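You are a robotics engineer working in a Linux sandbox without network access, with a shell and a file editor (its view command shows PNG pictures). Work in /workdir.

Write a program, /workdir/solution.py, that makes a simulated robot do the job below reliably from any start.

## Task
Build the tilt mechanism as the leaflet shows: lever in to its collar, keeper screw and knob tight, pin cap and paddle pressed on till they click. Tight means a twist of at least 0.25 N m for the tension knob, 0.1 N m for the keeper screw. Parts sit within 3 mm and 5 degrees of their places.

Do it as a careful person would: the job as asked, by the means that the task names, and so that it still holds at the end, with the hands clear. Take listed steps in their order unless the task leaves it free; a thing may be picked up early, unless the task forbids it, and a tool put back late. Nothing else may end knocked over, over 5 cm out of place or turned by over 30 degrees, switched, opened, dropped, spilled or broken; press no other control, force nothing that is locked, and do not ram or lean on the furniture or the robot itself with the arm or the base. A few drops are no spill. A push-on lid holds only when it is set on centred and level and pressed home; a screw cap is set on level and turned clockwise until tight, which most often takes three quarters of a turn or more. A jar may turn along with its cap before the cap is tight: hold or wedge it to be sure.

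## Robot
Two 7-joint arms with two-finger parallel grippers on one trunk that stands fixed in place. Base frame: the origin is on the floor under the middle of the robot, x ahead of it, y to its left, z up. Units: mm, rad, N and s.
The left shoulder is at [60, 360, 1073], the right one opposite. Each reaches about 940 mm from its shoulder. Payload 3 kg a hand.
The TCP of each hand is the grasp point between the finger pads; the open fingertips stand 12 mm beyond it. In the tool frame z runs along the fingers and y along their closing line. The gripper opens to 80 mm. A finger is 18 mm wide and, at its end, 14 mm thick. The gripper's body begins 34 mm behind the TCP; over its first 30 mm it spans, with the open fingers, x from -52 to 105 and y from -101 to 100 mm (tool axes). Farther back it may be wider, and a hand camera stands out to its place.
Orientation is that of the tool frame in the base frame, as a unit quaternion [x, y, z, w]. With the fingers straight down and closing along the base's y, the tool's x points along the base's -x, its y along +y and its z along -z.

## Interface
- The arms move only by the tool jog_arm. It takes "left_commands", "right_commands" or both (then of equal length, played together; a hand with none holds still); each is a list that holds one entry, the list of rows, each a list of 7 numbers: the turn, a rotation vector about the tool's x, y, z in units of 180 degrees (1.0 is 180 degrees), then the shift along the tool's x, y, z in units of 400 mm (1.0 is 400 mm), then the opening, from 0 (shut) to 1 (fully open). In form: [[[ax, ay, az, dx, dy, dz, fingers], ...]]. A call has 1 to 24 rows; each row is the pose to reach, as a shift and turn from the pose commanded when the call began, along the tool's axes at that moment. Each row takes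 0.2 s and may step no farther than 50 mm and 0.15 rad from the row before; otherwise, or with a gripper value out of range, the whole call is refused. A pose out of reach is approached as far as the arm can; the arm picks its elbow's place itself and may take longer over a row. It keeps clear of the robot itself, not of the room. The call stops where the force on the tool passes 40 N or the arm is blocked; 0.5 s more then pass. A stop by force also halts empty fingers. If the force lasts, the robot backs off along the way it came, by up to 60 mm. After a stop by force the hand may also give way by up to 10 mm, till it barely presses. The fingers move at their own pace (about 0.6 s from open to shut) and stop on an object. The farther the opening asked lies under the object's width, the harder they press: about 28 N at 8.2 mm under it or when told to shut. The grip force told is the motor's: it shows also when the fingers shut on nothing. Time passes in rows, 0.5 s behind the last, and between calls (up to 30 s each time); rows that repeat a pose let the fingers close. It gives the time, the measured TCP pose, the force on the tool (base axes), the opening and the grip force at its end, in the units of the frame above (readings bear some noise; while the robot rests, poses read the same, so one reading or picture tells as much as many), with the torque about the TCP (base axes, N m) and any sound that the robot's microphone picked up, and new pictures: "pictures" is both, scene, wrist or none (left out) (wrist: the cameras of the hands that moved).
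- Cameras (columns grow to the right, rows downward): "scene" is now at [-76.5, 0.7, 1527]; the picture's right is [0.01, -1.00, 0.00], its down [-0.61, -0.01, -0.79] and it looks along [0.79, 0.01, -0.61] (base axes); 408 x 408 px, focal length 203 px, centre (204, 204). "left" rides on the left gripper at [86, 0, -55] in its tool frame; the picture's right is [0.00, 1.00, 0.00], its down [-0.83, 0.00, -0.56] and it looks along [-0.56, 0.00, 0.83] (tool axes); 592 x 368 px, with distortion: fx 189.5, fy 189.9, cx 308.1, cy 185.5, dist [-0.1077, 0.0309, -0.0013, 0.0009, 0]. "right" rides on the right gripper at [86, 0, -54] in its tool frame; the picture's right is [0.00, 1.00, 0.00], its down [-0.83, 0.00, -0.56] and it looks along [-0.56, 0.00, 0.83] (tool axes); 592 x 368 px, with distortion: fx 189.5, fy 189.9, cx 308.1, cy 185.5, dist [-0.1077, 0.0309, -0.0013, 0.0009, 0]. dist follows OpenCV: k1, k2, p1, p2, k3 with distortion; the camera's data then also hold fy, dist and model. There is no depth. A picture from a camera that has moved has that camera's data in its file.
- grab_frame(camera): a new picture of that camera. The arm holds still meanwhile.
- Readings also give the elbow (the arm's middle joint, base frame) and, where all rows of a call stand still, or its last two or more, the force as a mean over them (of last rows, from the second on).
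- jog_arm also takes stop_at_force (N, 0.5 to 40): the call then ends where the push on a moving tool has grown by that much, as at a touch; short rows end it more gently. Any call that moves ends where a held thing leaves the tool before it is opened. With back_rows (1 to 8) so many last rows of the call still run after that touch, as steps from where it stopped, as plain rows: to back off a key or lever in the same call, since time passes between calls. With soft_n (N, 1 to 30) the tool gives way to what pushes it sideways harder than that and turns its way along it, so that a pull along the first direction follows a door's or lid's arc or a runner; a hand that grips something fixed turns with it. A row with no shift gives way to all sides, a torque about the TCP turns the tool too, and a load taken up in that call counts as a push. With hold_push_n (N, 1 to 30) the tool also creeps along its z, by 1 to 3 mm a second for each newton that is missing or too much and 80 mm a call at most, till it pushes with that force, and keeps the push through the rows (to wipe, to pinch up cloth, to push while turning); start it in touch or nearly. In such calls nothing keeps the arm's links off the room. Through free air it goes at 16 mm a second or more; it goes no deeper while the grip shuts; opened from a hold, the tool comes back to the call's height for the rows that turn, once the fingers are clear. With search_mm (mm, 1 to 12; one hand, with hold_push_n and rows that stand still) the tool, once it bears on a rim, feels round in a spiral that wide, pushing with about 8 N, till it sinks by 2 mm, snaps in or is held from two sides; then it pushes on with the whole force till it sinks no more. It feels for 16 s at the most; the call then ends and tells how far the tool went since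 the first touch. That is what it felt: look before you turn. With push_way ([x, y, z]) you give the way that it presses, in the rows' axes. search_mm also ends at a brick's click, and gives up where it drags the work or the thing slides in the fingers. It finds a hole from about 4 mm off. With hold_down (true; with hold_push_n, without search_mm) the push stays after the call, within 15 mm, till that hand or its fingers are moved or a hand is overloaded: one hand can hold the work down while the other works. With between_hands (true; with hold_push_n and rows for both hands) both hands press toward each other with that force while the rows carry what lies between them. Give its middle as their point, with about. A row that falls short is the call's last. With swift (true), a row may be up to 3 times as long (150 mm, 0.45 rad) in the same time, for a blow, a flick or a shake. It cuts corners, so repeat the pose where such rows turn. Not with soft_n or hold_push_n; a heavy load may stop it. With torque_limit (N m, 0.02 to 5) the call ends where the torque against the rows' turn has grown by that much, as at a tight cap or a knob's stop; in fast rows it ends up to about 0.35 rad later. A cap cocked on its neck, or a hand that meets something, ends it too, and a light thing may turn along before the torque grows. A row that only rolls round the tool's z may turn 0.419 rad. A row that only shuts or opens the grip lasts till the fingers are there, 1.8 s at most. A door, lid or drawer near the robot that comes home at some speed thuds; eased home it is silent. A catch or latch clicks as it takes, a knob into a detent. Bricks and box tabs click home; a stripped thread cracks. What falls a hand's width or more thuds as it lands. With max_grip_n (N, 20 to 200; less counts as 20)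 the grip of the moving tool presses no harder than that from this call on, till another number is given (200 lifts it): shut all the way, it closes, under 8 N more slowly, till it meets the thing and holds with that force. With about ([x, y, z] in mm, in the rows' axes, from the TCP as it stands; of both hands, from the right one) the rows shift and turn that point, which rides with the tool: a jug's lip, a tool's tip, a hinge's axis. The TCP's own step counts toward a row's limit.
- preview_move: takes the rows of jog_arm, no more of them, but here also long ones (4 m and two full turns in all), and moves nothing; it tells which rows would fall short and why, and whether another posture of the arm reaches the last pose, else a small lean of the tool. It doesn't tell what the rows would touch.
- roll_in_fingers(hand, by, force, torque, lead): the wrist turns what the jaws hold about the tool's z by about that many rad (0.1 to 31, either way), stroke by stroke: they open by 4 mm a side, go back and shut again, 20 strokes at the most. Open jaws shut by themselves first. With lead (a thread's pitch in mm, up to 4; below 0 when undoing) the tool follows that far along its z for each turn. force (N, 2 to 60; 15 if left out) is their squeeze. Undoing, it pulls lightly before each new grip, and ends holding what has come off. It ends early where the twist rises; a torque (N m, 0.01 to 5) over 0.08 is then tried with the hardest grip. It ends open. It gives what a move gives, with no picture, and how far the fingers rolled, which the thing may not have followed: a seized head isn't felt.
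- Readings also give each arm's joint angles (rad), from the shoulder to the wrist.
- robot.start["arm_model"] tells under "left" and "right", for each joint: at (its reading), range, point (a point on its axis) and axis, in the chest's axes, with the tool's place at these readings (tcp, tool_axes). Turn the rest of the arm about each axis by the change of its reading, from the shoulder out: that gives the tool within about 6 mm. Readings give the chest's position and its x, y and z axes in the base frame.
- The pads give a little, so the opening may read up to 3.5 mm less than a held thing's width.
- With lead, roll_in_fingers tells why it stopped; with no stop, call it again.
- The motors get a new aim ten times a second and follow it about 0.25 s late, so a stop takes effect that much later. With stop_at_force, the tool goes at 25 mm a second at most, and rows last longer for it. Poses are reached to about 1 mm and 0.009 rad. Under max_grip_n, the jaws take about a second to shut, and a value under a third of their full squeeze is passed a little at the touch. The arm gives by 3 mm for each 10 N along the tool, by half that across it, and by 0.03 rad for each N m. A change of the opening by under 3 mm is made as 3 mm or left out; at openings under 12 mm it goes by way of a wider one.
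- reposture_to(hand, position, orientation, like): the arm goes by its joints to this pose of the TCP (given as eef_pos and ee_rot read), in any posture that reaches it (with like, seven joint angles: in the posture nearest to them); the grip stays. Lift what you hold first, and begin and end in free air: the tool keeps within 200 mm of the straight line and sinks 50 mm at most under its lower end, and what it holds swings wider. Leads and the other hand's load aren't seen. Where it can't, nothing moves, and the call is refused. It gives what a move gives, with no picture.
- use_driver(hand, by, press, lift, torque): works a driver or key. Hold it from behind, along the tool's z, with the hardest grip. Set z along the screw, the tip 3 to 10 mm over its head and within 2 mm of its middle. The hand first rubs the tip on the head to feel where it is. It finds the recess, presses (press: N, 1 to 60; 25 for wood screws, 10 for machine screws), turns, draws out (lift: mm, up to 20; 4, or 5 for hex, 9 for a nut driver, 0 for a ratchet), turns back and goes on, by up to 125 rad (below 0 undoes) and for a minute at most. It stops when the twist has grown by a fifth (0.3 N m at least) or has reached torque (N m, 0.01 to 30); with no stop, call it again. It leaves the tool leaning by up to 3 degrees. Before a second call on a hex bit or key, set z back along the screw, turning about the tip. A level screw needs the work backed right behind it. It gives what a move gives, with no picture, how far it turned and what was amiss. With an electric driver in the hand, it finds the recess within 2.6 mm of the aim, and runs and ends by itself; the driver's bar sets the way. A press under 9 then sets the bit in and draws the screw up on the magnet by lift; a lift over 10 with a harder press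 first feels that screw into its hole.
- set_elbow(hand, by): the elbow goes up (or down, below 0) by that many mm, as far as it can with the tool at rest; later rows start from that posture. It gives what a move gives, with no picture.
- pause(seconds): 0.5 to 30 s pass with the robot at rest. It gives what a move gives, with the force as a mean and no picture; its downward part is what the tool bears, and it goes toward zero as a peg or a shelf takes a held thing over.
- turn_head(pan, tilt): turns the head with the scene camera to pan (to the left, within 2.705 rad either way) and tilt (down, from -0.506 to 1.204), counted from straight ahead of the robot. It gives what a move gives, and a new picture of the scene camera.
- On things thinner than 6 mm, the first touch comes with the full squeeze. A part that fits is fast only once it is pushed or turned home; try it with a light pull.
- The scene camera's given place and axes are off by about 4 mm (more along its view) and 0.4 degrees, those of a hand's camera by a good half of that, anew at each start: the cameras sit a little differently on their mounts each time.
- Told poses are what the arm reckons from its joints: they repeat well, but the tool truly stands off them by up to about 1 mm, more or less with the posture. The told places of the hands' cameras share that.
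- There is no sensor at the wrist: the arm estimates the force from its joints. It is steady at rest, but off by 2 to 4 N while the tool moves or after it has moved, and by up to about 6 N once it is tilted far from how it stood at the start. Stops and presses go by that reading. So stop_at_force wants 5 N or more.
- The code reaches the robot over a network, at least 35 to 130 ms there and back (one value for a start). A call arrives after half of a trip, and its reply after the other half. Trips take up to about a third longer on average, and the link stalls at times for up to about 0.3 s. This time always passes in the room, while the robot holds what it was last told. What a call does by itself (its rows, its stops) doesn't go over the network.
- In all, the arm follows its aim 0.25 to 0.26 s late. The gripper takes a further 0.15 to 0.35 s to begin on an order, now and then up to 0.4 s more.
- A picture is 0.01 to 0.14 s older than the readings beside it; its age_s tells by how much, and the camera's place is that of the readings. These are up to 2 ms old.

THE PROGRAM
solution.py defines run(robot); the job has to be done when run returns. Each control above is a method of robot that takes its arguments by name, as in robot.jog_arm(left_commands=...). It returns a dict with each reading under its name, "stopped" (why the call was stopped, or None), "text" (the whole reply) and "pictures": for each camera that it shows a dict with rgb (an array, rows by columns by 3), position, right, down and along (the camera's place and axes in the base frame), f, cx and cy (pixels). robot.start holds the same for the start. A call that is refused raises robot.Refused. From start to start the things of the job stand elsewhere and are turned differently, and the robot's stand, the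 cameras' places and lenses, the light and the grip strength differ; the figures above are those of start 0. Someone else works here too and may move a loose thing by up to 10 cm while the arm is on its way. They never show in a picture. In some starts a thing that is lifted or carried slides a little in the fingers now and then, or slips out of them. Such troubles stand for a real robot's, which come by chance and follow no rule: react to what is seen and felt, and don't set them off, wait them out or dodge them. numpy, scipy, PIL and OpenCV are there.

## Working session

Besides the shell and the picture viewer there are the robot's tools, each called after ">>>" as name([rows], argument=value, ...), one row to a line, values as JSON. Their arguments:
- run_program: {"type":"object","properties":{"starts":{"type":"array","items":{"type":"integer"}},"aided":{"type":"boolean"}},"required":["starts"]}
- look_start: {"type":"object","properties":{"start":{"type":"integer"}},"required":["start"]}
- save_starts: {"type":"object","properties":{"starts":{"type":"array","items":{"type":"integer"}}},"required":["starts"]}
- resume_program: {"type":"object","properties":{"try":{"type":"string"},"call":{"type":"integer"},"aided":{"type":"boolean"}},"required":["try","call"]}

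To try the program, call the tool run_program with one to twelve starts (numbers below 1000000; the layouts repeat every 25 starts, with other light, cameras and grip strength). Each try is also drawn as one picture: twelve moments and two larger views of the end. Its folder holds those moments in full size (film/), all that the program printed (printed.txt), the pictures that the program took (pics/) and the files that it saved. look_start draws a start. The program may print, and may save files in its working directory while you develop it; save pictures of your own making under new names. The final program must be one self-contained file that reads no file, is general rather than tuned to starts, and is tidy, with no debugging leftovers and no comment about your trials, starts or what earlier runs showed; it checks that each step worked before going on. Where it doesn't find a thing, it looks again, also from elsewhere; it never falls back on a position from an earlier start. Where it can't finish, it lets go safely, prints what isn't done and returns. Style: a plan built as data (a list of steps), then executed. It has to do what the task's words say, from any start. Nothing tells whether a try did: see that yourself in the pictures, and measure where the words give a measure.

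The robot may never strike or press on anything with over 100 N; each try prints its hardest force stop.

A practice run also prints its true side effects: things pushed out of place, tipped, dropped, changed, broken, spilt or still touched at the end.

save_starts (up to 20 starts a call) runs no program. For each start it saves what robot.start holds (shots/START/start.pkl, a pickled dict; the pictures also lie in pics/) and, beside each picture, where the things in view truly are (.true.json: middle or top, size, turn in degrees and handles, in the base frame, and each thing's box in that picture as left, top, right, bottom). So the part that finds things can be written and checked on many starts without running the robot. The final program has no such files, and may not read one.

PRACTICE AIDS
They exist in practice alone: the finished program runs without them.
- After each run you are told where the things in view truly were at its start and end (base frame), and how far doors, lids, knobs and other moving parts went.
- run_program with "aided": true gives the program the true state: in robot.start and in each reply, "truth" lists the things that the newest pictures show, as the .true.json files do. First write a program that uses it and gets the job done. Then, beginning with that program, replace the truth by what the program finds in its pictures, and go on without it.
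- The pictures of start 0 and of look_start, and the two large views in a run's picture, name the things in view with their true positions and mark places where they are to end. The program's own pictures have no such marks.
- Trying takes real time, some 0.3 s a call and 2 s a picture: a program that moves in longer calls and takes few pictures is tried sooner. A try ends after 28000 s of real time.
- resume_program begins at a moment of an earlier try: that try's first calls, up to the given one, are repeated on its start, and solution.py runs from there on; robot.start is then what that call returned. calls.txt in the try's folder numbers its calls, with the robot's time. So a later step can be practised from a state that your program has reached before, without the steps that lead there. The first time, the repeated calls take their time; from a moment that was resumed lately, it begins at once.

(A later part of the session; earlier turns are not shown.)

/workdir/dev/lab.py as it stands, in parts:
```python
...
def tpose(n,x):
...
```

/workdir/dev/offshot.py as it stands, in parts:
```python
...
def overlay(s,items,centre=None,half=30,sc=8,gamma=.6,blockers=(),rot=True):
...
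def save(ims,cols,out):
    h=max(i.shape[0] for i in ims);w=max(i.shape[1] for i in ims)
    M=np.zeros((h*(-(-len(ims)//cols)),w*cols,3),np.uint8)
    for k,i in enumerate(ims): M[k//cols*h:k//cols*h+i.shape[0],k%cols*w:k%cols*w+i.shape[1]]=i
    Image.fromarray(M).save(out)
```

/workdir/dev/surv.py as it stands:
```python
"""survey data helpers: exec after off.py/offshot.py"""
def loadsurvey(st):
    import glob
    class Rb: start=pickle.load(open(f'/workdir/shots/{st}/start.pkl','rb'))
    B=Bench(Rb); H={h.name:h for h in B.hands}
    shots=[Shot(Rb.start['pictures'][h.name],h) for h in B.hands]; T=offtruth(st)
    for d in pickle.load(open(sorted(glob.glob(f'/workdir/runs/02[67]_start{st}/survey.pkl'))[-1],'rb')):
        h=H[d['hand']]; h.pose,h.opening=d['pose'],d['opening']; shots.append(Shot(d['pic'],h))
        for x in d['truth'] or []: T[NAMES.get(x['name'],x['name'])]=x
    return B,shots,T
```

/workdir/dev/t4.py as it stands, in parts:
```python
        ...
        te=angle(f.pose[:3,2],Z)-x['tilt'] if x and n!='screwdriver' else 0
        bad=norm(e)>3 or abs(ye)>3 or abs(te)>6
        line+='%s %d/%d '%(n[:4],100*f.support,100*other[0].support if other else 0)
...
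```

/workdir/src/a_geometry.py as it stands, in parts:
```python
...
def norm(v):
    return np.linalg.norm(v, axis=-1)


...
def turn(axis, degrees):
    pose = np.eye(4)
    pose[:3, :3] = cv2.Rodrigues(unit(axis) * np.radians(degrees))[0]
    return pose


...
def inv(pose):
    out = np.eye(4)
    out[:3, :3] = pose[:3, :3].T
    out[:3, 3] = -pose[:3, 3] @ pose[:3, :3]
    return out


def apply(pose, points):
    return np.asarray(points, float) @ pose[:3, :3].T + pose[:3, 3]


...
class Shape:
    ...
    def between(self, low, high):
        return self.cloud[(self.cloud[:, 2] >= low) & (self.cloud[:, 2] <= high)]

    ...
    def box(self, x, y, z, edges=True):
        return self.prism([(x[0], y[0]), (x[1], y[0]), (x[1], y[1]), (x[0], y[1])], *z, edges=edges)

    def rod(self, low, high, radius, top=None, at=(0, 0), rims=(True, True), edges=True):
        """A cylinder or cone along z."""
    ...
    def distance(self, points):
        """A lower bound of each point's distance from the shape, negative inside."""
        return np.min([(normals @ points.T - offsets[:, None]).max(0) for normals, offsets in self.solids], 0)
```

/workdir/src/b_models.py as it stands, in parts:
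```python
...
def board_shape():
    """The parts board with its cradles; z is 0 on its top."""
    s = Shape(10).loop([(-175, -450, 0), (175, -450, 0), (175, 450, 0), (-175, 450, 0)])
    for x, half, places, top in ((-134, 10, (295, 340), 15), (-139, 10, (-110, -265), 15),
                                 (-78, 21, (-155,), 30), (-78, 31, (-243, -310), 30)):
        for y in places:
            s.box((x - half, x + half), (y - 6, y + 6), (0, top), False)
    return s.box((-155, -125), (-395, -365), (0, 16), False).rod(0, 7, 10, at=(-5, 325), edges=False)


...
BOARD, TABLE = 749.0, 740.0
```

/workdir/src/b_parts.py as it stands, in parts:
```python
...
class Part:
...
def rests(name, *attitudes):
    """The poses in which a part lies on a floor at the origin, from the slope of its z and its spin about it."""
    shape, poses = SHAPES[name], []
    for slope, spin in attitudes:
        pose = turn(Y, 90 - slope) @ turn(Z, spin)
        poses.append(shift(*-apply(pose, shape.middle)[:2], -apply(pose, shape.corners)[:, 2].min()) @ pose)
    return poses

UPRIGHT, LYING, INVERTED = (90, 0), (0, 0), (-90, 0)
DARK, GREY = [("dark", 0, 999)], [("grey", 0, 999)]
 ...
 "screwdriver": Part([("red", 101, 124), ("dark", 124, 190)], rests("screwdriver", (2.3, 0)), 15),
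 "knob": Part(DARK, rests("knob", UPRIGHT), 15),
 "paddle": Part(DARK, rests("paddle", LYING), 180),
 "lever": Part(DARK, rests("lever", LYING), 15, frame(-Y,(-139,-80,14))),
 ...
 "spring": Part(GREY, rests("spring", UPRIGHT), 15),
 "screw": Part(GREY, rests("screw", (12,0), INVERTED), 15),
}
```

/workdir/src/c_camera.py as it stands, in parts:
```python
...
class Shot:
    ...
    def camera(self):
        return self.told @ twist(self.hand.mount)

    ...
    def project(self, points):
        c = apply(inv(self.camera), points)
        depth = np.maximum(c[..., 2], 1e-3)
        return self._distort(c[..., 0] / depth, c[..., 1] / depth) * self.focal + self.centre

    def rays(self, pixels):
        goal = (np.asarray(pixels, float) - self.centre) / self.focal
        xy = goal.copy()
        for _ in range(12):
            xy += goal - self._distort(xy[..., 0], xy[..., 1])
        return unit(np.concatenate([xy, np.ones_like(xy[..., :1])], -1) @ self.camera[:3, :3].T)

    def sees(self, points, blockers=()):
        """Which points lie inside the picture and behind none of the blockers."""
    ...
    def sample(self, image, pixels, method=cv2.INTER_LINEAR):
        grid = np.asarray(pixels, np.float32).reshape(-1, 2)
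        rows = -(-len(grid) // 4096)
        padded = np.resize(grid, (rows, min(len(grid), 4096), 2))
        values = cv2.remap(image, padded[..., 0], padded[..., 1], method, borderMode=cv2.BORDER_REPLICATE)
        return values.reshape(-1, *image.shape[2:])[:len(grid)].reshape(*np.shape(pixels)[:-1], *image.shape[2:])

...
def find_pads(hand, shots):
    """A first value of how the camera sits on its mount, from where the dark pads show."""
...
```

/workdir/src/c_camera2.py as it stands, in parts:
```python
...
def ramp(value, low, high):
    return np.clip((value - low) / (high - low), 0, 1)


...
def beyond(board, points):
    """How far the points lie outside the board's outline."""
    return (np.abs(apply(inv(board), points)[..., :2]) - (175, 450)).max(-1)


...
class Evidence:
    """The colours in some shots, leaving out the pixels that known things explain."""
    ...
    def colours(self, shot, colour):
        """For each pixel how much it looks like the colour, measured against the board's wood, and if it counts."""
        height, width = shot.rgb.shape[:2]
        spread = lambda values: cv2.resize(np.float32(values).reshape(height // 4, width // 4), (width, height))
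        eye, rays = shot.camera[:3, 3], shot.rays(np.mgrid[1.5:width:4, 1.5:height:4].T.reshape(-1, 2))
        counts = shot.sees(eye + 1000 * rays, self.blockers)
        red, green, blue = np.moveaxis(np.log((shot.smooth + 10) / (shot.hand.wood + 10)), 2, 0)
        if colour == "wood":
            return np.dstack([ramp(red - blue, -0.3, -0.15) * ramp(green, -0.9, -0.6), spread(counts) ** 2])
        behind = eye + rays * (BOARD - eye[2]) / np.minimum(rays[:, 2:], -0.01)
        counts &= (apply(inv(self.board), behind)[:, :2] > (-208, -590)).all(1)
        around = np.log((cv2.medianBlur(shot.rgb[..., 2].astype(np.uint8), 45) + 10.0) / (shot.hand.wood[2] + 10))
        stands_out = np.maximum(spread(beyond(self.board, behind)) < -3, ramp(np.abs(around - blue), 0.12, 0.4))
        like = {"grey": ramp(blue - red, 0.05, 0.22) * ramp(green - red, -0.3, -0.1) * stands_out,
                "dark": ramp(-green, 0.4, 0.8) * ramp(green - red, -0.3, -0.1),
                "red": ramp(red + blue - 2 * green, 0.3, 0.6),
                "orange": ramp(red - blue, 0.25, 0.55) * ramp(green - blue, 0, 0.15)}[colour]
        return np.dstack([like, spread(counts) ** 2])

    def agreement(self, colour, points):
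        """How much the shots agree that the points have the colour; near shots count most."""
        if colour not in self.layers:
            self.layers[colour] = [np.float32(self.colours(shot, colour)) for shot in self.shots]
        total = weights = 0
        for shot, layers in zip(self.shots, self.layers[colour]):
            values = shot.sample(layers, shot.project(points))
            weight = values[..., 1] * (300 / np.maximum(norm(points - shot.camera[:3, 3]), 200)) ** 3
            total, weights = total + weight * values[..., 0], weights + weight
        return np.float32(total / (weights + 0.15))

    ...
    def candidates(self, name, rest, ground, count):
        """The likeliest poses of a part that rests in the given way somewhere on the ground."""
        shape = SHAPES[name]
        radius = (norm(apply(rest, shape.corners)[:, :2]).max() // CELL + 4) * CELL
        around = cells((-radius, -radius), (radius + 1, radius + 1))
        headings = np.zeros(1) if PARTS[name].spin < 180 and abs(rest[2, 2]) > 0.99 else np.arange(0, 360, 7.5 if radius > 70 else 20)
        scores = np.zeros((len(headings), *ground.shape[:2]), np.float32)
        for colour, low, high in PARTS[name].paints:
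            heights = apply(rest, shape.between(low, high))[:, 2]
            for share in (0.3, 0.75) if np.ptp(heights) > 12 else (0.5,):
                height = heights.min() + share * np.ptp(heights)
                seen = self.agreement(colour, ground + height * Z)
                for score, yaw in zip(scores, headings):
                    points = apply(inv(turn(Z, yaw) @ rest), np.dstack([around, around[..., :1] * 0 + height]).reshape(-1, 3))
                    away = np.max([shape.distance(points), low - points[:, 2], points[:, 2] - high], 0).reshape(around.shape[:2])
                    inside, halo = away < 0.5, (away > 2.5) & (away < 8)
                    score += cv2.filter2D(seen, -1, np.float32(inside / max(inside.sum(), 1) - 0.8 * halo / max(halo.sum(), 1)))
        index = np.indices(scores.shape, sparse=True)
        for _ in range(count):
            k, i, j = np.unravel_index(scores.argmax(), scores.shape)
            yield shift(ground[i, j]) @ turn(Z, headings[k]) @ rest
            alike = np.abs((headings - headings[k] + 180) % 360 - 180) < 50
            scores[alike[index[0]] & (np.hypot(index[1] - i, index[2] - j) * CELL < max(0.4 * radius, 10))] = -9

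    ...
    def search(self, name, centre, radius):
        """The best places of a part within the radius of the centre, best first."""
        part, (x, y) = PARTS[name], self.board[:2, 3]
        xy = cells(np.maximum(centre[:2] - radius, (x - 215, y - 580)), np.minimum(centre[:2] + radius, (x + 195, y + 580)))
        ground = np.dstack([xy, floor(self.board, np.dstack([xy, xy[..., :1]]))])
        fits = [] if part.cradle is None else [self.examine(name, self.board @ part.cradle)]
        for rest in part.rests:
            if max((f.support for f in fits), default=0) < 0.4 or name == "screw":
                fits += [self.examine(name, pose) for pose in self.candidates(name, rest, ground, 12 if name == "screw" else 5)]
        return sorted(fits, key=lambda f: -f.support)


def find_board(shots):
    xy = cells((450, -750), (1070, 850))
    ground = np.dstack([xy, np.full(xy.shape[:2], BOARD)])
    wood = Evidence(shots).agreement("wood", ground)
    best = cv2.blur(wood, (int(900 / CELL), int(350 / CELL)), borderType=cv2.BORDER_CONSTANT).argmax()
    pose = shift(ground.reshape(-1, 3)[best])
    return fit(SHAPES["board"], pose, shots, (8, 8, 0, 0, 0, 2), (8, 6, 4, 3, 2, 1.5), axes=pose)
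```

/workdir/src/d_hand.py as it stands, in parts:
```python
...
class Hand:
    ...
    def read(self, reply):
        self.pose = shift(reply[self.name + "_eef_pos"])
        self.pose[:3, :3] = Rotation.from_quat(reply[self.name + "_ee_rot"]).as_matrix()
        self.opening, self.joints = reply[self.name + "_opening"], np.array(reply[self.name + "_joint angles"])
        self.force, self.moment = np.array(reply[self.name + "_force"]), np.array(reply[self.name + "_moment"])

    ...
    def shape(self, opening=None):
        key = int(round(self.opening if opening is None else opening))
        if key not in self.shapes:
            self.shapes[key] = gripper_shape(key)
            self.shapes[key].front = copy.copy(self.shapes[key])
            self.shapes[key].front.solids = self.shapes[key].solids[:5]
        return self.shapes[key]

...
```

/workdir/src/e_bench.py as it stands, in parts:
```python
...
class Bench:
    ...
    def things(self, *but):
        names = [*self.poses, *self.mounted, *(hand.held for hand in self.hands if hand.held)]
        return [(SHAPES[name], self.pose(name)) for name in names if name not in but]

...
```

View /workdir/tmp/m.png

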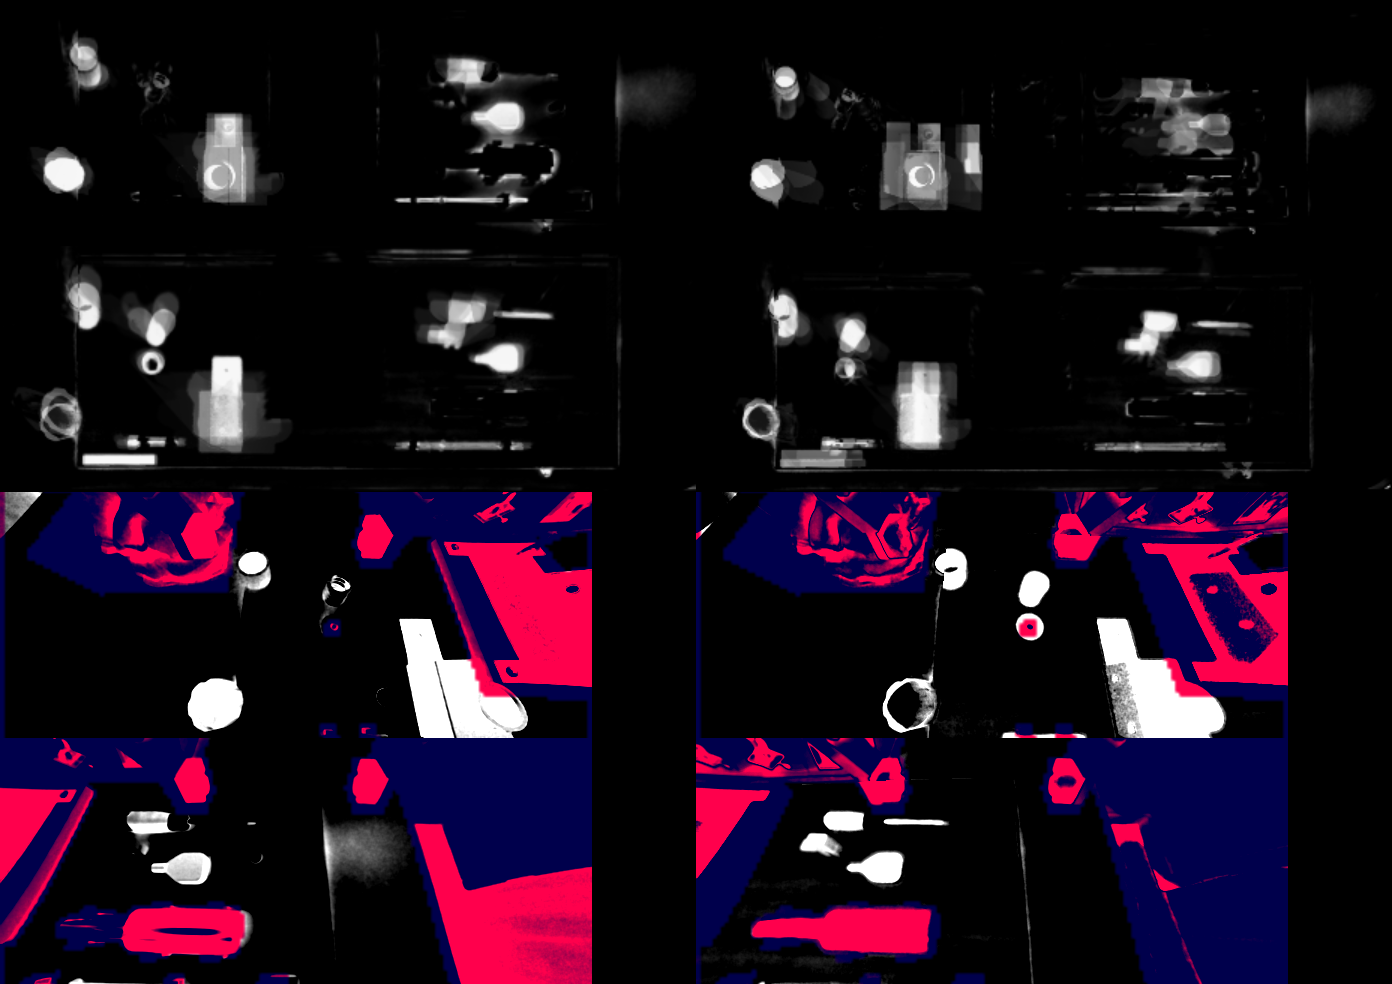

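```bash
cd /workdir; python3 - <<'E'
p='src/c_camera2.py'; s=open(p).read()
old=s[s.index("        like = {\"grey\""):s.index("        return np.dstack([like, spread")]
new='''        grey = ramp(blue - red, 0.05, 0.22) * stands_out
        like = {"grey": np.maximum(grey, ramp(-green, 0.6, 1)) * ramp(green - red, -0.3, -0.1),
                "dark": np.maximum(grey * ramp(-green, 0.1, 0.4), ramp(-green, 0.5, 0.9)) * ramp(green - red, -0.3, -0.1),
                "red": ramp(red + blue - 2 * green, 0.3, 0.6),
                "orange": ramp(red - blue, 0.25, 0.55) * ramp(green - blue, 0, 0.15)}[colour]
'''
s=s.replace(old,new)
old=s[s.index("        scores = np.zeros((len(headings)"):s.index("        index = np.indices(scores.shape")]
new='''        slices = []
        for colour, low, high in PARTS[name].paints:
            heights = apply(rest, shape.between(low, high))[:, 2]
            for share in (0.03, 0.48, 0.95) if np.ptp(heights) > 12 and abs(rest[2, 2]) > 0.9 else (0.48,):
                height = heights.min() + share * np.ptp(heights)
                points = np.dstack([around, around[..., :1] * 0 + height]).reshape(-1, 3)
                slices.append((self.agreement(colour, ground + height * Z) ** 2, points, low, high))
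        scores = np.zeros((len(headings), *ground.shape[:2]), np.float32)
        for score, yaw in zip(scores, headings):
            local = [(apply(inv(turn(Z, yaw) @ rest), points), low, high) for _, points, low, high in slices]
            away = np.array([np.max([shape.distance(p), low - p[:, 2], p[:, 2] - high], 0) for p, low, high in local])
            inside, halo = away < 0.3, (away > 2) & (away < 7)
            for (seen, *_), kernel in zip(slices, inside / inside.sum() - 0.7 * halo / halo.sum()):
                score += cv2.filter2D(seen, -1, np.float32(kernel).reshape(around.shape[:2]), borderType=cv2.BORDER_CONSTANT)
'''
s=s.replace(old,new)
open(p,'w').write(s)
p='src/b_models.py'; s=open(p).read()
s=s.replace('''    return s.box((-155, -125), (-395, -365), (0, 16), False).rod(0, 7, 10, at=(-5, 325), edges=False)''','''    s.box((-155, -125), (-395, -365), (0, 16), False).rod(0, 7, 10, at=(-5, 325), edges=False)
    return s.box((-174, -154), (314, 444), (-2, -1), False)''')
s=s.replace('"""The parts board with its cradles; z is 0 on its top."""','"""The parts board with its cradles and its label; z is 0 on its top."""')
open(p,'w').write(s)
E
(python3 dev/t4.py 0 1 2 3 4 5 > tmp/a.txt &  python3 dev/t4.py 6 7 8 9 10 11 > tmp/b.txt; wait; cat tmp/a.txt tmp/b.txt)
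```

```text
  !! 0 screwdriver [-2.1  3.  -1. ] yaw 0.0 tilt 0 sup 0.34 paint 0.79 [835.0, -250.0, 764.0] 0
  !! 0 screw [ 39.7 137.1   9. ] yaw 0.0 tilt 2 sup 0.31 paint 0.67 [626.0, -462.0, 744.0] 76
0 plat 45/23 gas  54/0 hous 48/33 scre 34/7 knob 35/14 padd 58/36 leve 83/0 pin 48/0 wash 54/0 stop 62/19 cap 65/12 keep 62/46 slee 40/22 spri 55/22 scre 31/30  13s
  !! 1 screwdriver [-2.3  2.5 -1.2] yaw 0.0 tilt 0 sup 0.44 paint 0.86 [827.0, -135.0, 764.0] 0
  !! 1 knob [156.  -46.4   5. ] yaw 0.0 tilt -22 sup 0.25 paint 0.62 [573.0, 552.0, 765.0] 22
  !! 1 sleeve [105.4 -94.8   0.6] yaw 0.0 tilt 0 sup 0.22 paint 0.74 [731.0, 504.0, 767.0] 0
  !! 1 spring [-253.9  131.3   -3.5] yaw 0.0 tilt 15 sup 0.20 paint 0.63 [833.0, 404.0, 769.0] 0
  !! 1 screw [-122.1 -150.4   -5.2] yaw 0.0 tilt 104 sup 0.29 paint 0.81 [664.0, -312.0, 753.0] 76
1 plat 42/24 gas  41/0 hous 52/29 scre 43/18 knob 25/17 padd 47/24 leve 77/0 pin 41/0 wash 55/0 stop 64/17 cap 55/6 keep 44/31 slee 21/18 spri 20/16 scre 28/27  13s
  !! 2 screw [224.8 228.3  -0.1] yaw 0.0 tilt 3 sup 0.60 paint 0.60 [614.0, -334.0, 753.0] 75
2 plat 42/23 gas  42/0 hous 54/29 scre 40/11 knob 39/15 padd 49/32 leve 70/0 pin 57/0 wash 58/0 stop 52/13 cap 48/7 keep 54/36 slee 62/27 spri 55/24 scre 60/50  12s
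  !! 3 knob [237.   11.8  -4.8] yaw 0.0 tilt 5 sup 0.41 paint 0.77 [617.0, 430.0, 770.0] 0
  !! 3 sleeve [ -28.7 -160.6    0.7] yaw 0.0 tilt 0 sup 0.33 paint 0.72 [854.0, 440.0, 767.0] 0
  !! 3 spring [-195.5  163.8   -0.4] yaw 0.0 tilt 0 sup 0.18 paint 0.84 [823.0, 274.0, 769.0] 0
  !! 3 screw [ 68.  666.1  12.4] yaw 0.0 tilt 88 sup 0.39 paint 0.54 [552.0, -212.0, 744.0] 76
3 plat 46/18 gas  41/0 hous 55/17 scre 43/12 knob 41/36 padd 41/22 leve 74/0 pin 60/0 wash 61/0 stop 67/22 cap 51/7 keep 48/31 slee 33/25 spri 18/12 scre 39/29  12s
  !! 4 screw [ 63.5 250.7   4.9] yaw 0.0 tilt -102 sup 0.45 paint 0.45 [776.0, -359.0, 748.0] 180
4 plat 44/23 gas  49/0 hous 45/22 scre 45/13 knob 35/25 padd 57/36 leve 71/0 pin 45/0 wash 50/0 stop 61/8 cap 65/9 keep 53/34 slee 57/24 spri 52/0 scre 44/38  13s
  !! 5 sleeve [ 285.1 -215.2    3.4] yaw 0.0 tilt -16 sup 0.33 paint 0.63 [611.0, 455.0, 764.0] 16
  !! 5 spring [-275.1  215.7   -9.4] yaw 0.0 tilt 5 sup 0.22 paint 0.64 [890.0, 245.0, 769.0] 0
5 plat 44/18 gas  48/0 hous 53/15 scre 50/8 knob 33/16 padd 56/36 leve 64/0 pin 52/0 wash 57/0 stop 52/17 cap 53/18 keep 61/47 slee 32/30 spri 22/21 scre 49/44  14s
  !! 6 screw [250.8 118.5   9. ] yaw 0.0 tilt 2 sup 0.54 paint 0.51 [577.0, -279.0, 744.0] 76
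6 plat 44/19 gas  40/0 hous 56/14 scre 45/7 knob 47/44 padd 43/30 leve 70/0 pin 58/0 wash 58/0 stop 83/19 cap 45/4 keep 49/36 slee 68/23 spri 60/0 scre 53/44  13s
  !! 7 screwdriver [-3.9 -0.5 -1. ] yaw 0.0 tilt 0 sup 0.49 paint 0.81 [835.0, -250.0, 764.0] 0
  !! 7 knob [ 0.9  1.1 -3.4] yaw 0.0 tilt 2 sup 0.43 paint 0.93 [847.0, 422.0, 770.0] 0
  !! 7 screw [-44.1 107.7  -0.1] yaw 0.0 tilt 3 sup 0.39 paint 0.65 [702.0, -436.0, 753.0] 75
7 plat 41/21 gas  50/0 hous 50/11 scre 49/13 knob 43/16 padd 55/27 leve 73/0 pin 53/0 wash 56/0 stop 44/21 cap 60/8 keep 62/45 slee 54/21 spri 62/22 scre 39/36  13s
  !! 8 screwdriver [-3.3  1.  -1.4] yaw 0.0 tilt 0 sup 0.50 paint 0.87 [835.0, -150.0, 764.0] 0
8 plat 51/27 gas  54/0 hous 51/28 scre 49/18 knob 37/20 padd 63/37 leve 79/0 pin 43/0 wash 57/0 stop 77/15 cap 65/10 keep 59/31 slee 57/22 spri 53/23 scre 59/56  13s
  !! 9 sleeve [240.5 112.5   2.6] yaw 0.0 tilt -22 sup 0.23 paint 0.75 [576.0, 263.0, 765.0] 22
  !! 9 spring [-249.2 -117.6   -9.4] yaw 0.0 tilt 0 sup 0.23 paint 0.56 [810.0, 378.0, 769.0] 0
  !! 9 screw [-22.8 637.5   1.4] yaw 0.0 tilt -6 sup 0.23 paint 0.77 [616.0, -390.0, 753.0] 76
9 plat 46/18 gas  48/0 hous 53/18 scre 51/11 knob 36/12 padd 60/35 leve 73/0 pin 54/0 wash 56/0 stop 71/16 cap 67/16 keep 49/37 slee 23/21 spri 23/12 scre 23/15  13s
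  !! 10 screwdriver [-3.   0.  -1.1] yaw 0.0 tilt 0 sup 0.50 paint 0.78 [835.0, -250.0, 764.0] 0
10 plat 47/25 gas  50/0 hous 56/19 scre 49/7 knob 42/0 padd 47/30 leve 77/0 pin 49/0 wash 58/0 stop 64/16 cap 63/7 keep 52/34 slee 51/24 spri 60/0 scre 34/31  13s
  !! 11 plate [ 1.1 -2.2 -2. ] yaw 0.0 tilt 0 sup 0.49 paint 0.93 [855.0, 19.0, 790.0] 0
  !! 11 screwdriver [-2.6 -2.1 -1. ] yaw 0.0 tilt 0 sup 0.46 paint 0.81 [835.0, -250.0, 764.0] 0
  !! 11 cap [-1.4 -2.7  0.5] yaw 0.0 tilt 0 sup 0.62 paint 0.93 [793.0, -318.0, 757.0] 0
  !! 11 keeper [-2.  -2.3  0.5] yaw -1.2 tilt 0 sup 0.56 paint 0.85 [770.0, -401.0, 769.0] 0
  !! 11 screw [-44.4 110.6  -0.1] yaw 0.0 tilt 3 sup 0.34 paint 0.53 [704.0, -443.0, 753.0] 75
11 plat 48/25 gas  46/0 hous 39/27 scre 46/9 knob 42/17 padd 53/29 leve 44/0 pin 46/0 wash 52/0 stop 71/17 cap 61/21 keep 55/27 slee 51/21 spri 52/21 scre 34/26  13s
```

```bash
cd /workdir; cat > dev/t5.py <<'E'
exec(open('dev/off.py').read()); exec(open('dev/offshot.py').read()); exec(open('dev/surv.py').read())
import sys
ims=[]
for a in sys.argv[1:]:
    st,n=a.split(':'); st=int(st); B,shots,T=loadsurvey(st)
    for h in B.hands: find_pads(h,[s for s in shots if s.hand is h][:3])
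    B.poses['board']=B.poses['surroundings']=bp=find_board(shots).pose
    g=apply(bp,np.array([(x,y,0) for x in range(-160,161,10) for y in range(-430,431,10)]))
    for h in B.hands: h.wood=np.median(np.vstack([s.sample(s.smooth,s.project(g[s.sees(g)])) for s in shots if s.hand is h]),0)
    for m in ('plate','gas lift','pin','lever','housing'): B.poses[m]=tpose(m,T[m])
    ev=Evidence(shots,bp,B.things()); c=np.array(T[n]['centre']); col=PARTS[n].paints[0][0]; ev.agreement(col,c[None])
    order=np.argsort([norm(s.camera[:3,3]-c) for s in shots])[:4]; half=14 if n=='screw' else 42
    for k in order:
        s=shots[k]; ims.append(overlay(s,[],c,half,168/half/2,.8))
        s2=copy.copy(s); l=ev.layers[col][k]; s2.rgb=255*np.dstack([l[...,0],l[...,0]*l[...,1],l[...,0]*l[...,1]+.3*(1-l[...,1])]).clip(0,1); ims.append(overlay(s2,[],c,half,168/half/2,1))
save(ims,8,'tmp/m.png')
E
python3 dev/t5.py 1:knob 3:knob 5:sleeve 9:sleeve 0:screw 1:screw 3:screw 4:screw 7:screw 9:screw 11:screw
```

```text
(no output)
```

View /workdir/tmp/m.png

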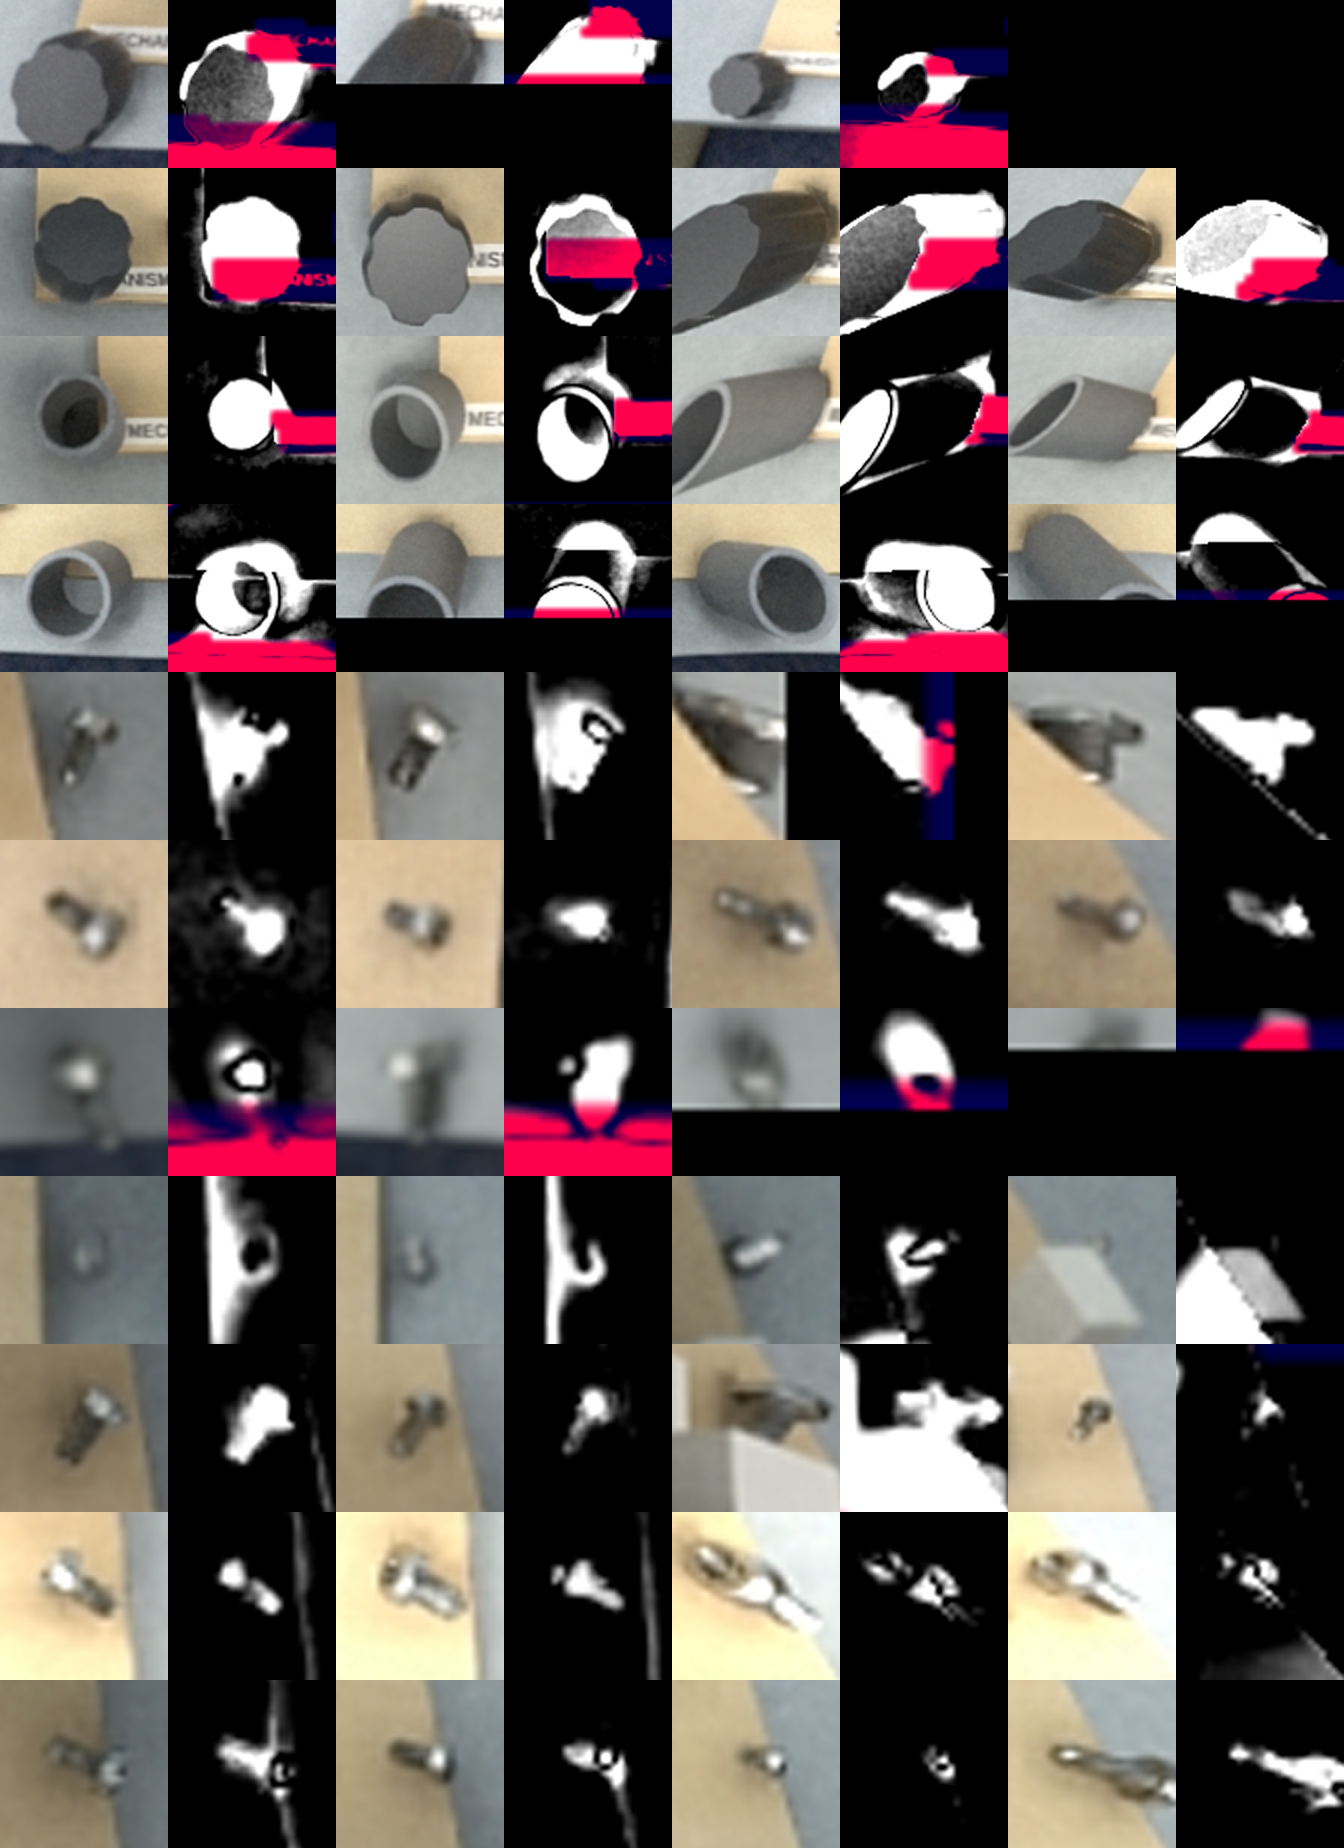

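```bash
cd /workdir; python3 - <<'E'
p='src/c_camera2.py'; s=open(p).read()
old=s[s.index("        behind = eye + rays"):s.index("    def agreement(self")]
new='''        behind = eye + rays * (TABLE - eye[2]) / np.minimum(rays[:, 2:], -0.01)
        table = spread((apply(inv(self.board), behind)[:, :2] > (-218, -595)).all(1)) * (blue - red < 0.75)
        behind = eye + rays * (BOARD - eye[2]) / np.minimum(rays[:, 2:], -0.01)
        bare = np.uint8(np.where(table > 0.5, shot.rgb[..., 2], shot.hand.wood[2]))
        around = np.log((cv2.medianBlur(bare, 17 if colour == "speck" else 125) + 10.0) / (shot.hand.wood[2] + 10))
        on_board = spread(beyond(self.board, behind)) < -3
        grey = ramp(blue - red, 0.05, 0.22) * np.maximum(on_board, ramp(around - blue, 0.1, 0.3))
        plain = ramp(green - red, -0.3, -0.1)
        like = {"grey": np.maximum(grey, ramp(-green, 0.6, 1)) * plain,
                "dark": np.maximum(grey * ramp(-green, 0, 0.3), ramp(-green, 0.5, 0.9)) * plain,
                "speck": np.maximum(grey * on_board, ramp(np.abs(around - blue), 0.05, 0.25)) * ramp(green - red, -0.08, -0.02),
                "red": ramp(red + blue - 2 * green, 0.3, 0.6),
                "orange": ramp(red - blue, 0.25, 0.55) * ramp(green - blue, 0, 0.15)}[colour]
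        return np.dstack([like, spread(counts) ** 2 * table])

'''
s=s.replace(old,new).replace("(x - 215, y - 580)","(x - 225, y - 580)")
open(p,'w').write(s)
p='src/b_parts.py'; s=open(p).read()
k=''' "knob": Part(DARK, rests("knob", UPRIGHT), 15),\n'''
s=s.replace(k,'').replace(' "screw": Part(GREY,',k+' "screw": Part([("speck",0,99)],')
open(p,'w').write(s)
E
sed -i 's/bad=norm(e)>3 or/bad=norm(e)>4.5 or/' dev/t4.py
(python3 dev/t4.py 0 1 2 3 4 5 > tmp/a.txt &  python3 dev/t4.py 6 7 8 9 10 11 > tmp/b.txt; wait; cat tmp/a.txt tmp/b.txt)
```

```text
  !! 0 screw [132.2 173.6   8.9] yaw 0.0 tilt 2 sup 0.46 paint 0.77 [626.0, -462.0, 744.0] 76
0 plat 45/23 gas  54/0 hous 48/33 scre 34/7 padd 58/36 leve 83/0 pin 48/0 wash 54/0 stop 62/19 cap 65/12 keep 62/46 slee 42/16 spri 55/15 knob 35/14 scre 46/41  14s
  !! 1 knob [-1.8  4.3 -5. ] yaw 0.0 tilt -6 sup 0.31 paint 0.91 [573.0, 552.0, 765.0] 22
1 plat 42/24 gas  41/0 hous 52/29 scre 43/18 padd 47/24 leve 77/0 pin 41/0 wash 55/0 stop 64/17 cap 55/6 keep 44/22 slee 53/24 spri 53/19 knob 31/27 scre 49/37  12s
2 plat 42/23 gas  42/0 hous 54/29 scre 40/9 padd 49/32 leve 70/0 pin 57/0 wash 58/0 stop 52/13 cap 48/7 keep 54/17 slee 62/27 spri 55/16 knob 39/10 scre 38/36  13s
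  !! 3 screw [ -12.3 -259.2   -0.1] yaw 0.0 tilt 2 sup 0.22 paint 0.79 [552.0, -212.0, 744.0] 76
3 plat 46/16 gas  41/0 hous 55/15 scre 43/6 padd 41/22 leve 74/0 pin 60/0 wash 61/0 stop 67/22 cap 51/7 keep 48/26 slee 51/33 spri 58/18 knob 39/14 scre 21/20  13s
  !! 4 screw [0.6 7.2 3.5] yaw 0.0 tilt -104 sup 0.42 paint 0.75 [776.0, -359.0, 748.0] 180
4 plat 44/23 gas  49/0 hous 45/22 scre 45/8 padd 57/36 leve 71/0 pin 45/0 wash 50/0 stop 61/8 cap 65/9 keep 53/28 slee 57/24 spri 52/15 knob 38/16 scre 42/31  12s
5 plat 44/18 gas  48/0 hous 53/15 scre 50/8 padd 56/36 leve 64/0 pin 52/0 wash 57/0 stop 52/17 cap 53/18 keep 61/13 slee 30/19 spri 53/15 knob 33/0 scre 62/52  13s
  !! 6 screw [258.8 -16.7   9. ] yaw 0.0 tilt 2 sup 0.38 paint 0.71 [577.0, -279.0, 744.0] 76
6 plat 44/19 gas  40/0 hous 56/14 scre 45/7 padd 43/30 leve 70/0 pin 58/0 wash 58/0 stop 83/19 cap 45/4 keep 49/17 slee 52/23 spri 60/14 knob 53/0 scre 37/30  15s
7 plat 41/21 gas  50/0 hous 50/11 scre 49/13 padd 55/33 leve 73/0 pin 53/0 wash 56/0 stop 44/21 cap 60/8 keep 62/34 slee 54/21 spri 62/22 knob 44/20 scre 47/38  13s
8 plat 51/27 gas  54/0 hous 51/28 scre 49/18 padd 63/37 leve 79/0 pin 43/0 wash 57/0 stop 77/15 cap 65/10 keep 59/31 slee 57/19 spri 53/18 knob 38/27 scre 58/47  14s
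  !! 9 screw [-74.7 -80.1  -9.1] yaw 0.0 tilt 2 sup 0.28 paint 0.72 [616.0, -390.0, 753.0] 76
9 plat 46/18 gas  48/0 hous 53/18 scre 51/8 padd 60/24 leve 73/0 pin 54/0 wash 56/0 stop 71/16 cap 67/16 keep 49/14 slee 30/23 spri 58/11 knob 36/12 scre 28/25  13s
10 plat 47/25 gas  50/0 hous 56/19 scre 49/7 padd 47/23 leve 77/0 pin 49/0 wash 58/0 stop 64/16 cap 63/7 keep 52/17 slee 51/23 spri 58/14 knob 42/0 scre 34/34  12s
  !! 11 screw [-1.9 -2.2  1.8] yaw 0.0 tilt 14 sup 0.52 paint 0.81 [704.0, -443.0, 753.0] 75
11 plat 48/25 gas  46/0 hous 39/19 scre 46/18 padd 53/34 leve 44/0 pin 46/0 wash 52/0 stop 71/17 cap 61/21 keep 55/23 slee 51/19 spri 52/21 knob 42/11 scre 51/49  12s
```

```bash
cd /workdir
tail -12 runs/025_start19/printed.txt | cut -c1-250; grep -h "stop" runs/*/log.txt | sed 's/^[^|]*|//' | sed 's/[0-9.]\+/N/g' | sort | uniq -c | sort -rn | cut -c1-420 | head -20
```

```text
  File "<frozen runpy>", line 88, in _run_code
  File "solution.py", line 967, in run
    r=R.line(at(-10),step=5,stop_at_force=12); rep('lift %s'%depth(R,at),R,r); drop(B,R,66,60); R.look(); ttp(robot,B,'right',n); B.park(R); ttp(robot,B,'scene',n,'paddle','lever')
                                                                                                                                  ~~~~~~^^^
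  File "solution.py", line 779, in park
    self.travel(hand, shift(470, 420 * hand.side, 1040) @ DOWN)
    ~~~~~~~~~~~^^^^^^^^^^^^^^^^^^^^^^^^^^^^^^^^^^^^^^^^^^^^^^^^
  File "solution.py", line 775, in travel
    raise Trouble(f"the {hand.name} hand has no free way")
<run_path>.Trouble: the right hand has no free way
     15  right joints allow a turn about the tool's z of: [N, -N]
      8  left joints allow a turn about the tool's z of: [N, -N]
      1  turned: N | stopped: the twist has grown
      1  right joints allow a turn about the tool's z of: [N, -N] | stopped in row N (right hand): the force on the tool changed by as much as was asked; the commanded pose now lies on the row's line, as far along as the tool got
      1  right joints allow a turn about the tool's z of: [N, -N] | stopped in row N (right hand): the force on the tool changed by as much as was asked (hand on the other arm); the commanded pose now lies on the row's line, as far along as the tool got
      1  right joints allow a turn about the tool's z of: [N, -N] | heard: snap | stopped in row N (right hand): the force on the tool changed by as much as was asked; the commanded pose now lies on the row's line, as far along as the tool got
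      1  left joints allow a turn about the tool's z of: [N, -N] | stopped in row N (left hand): the force on the tool changed by as much as was asked; the commanded pose now lies on the row's line, as far along as the tool got
```

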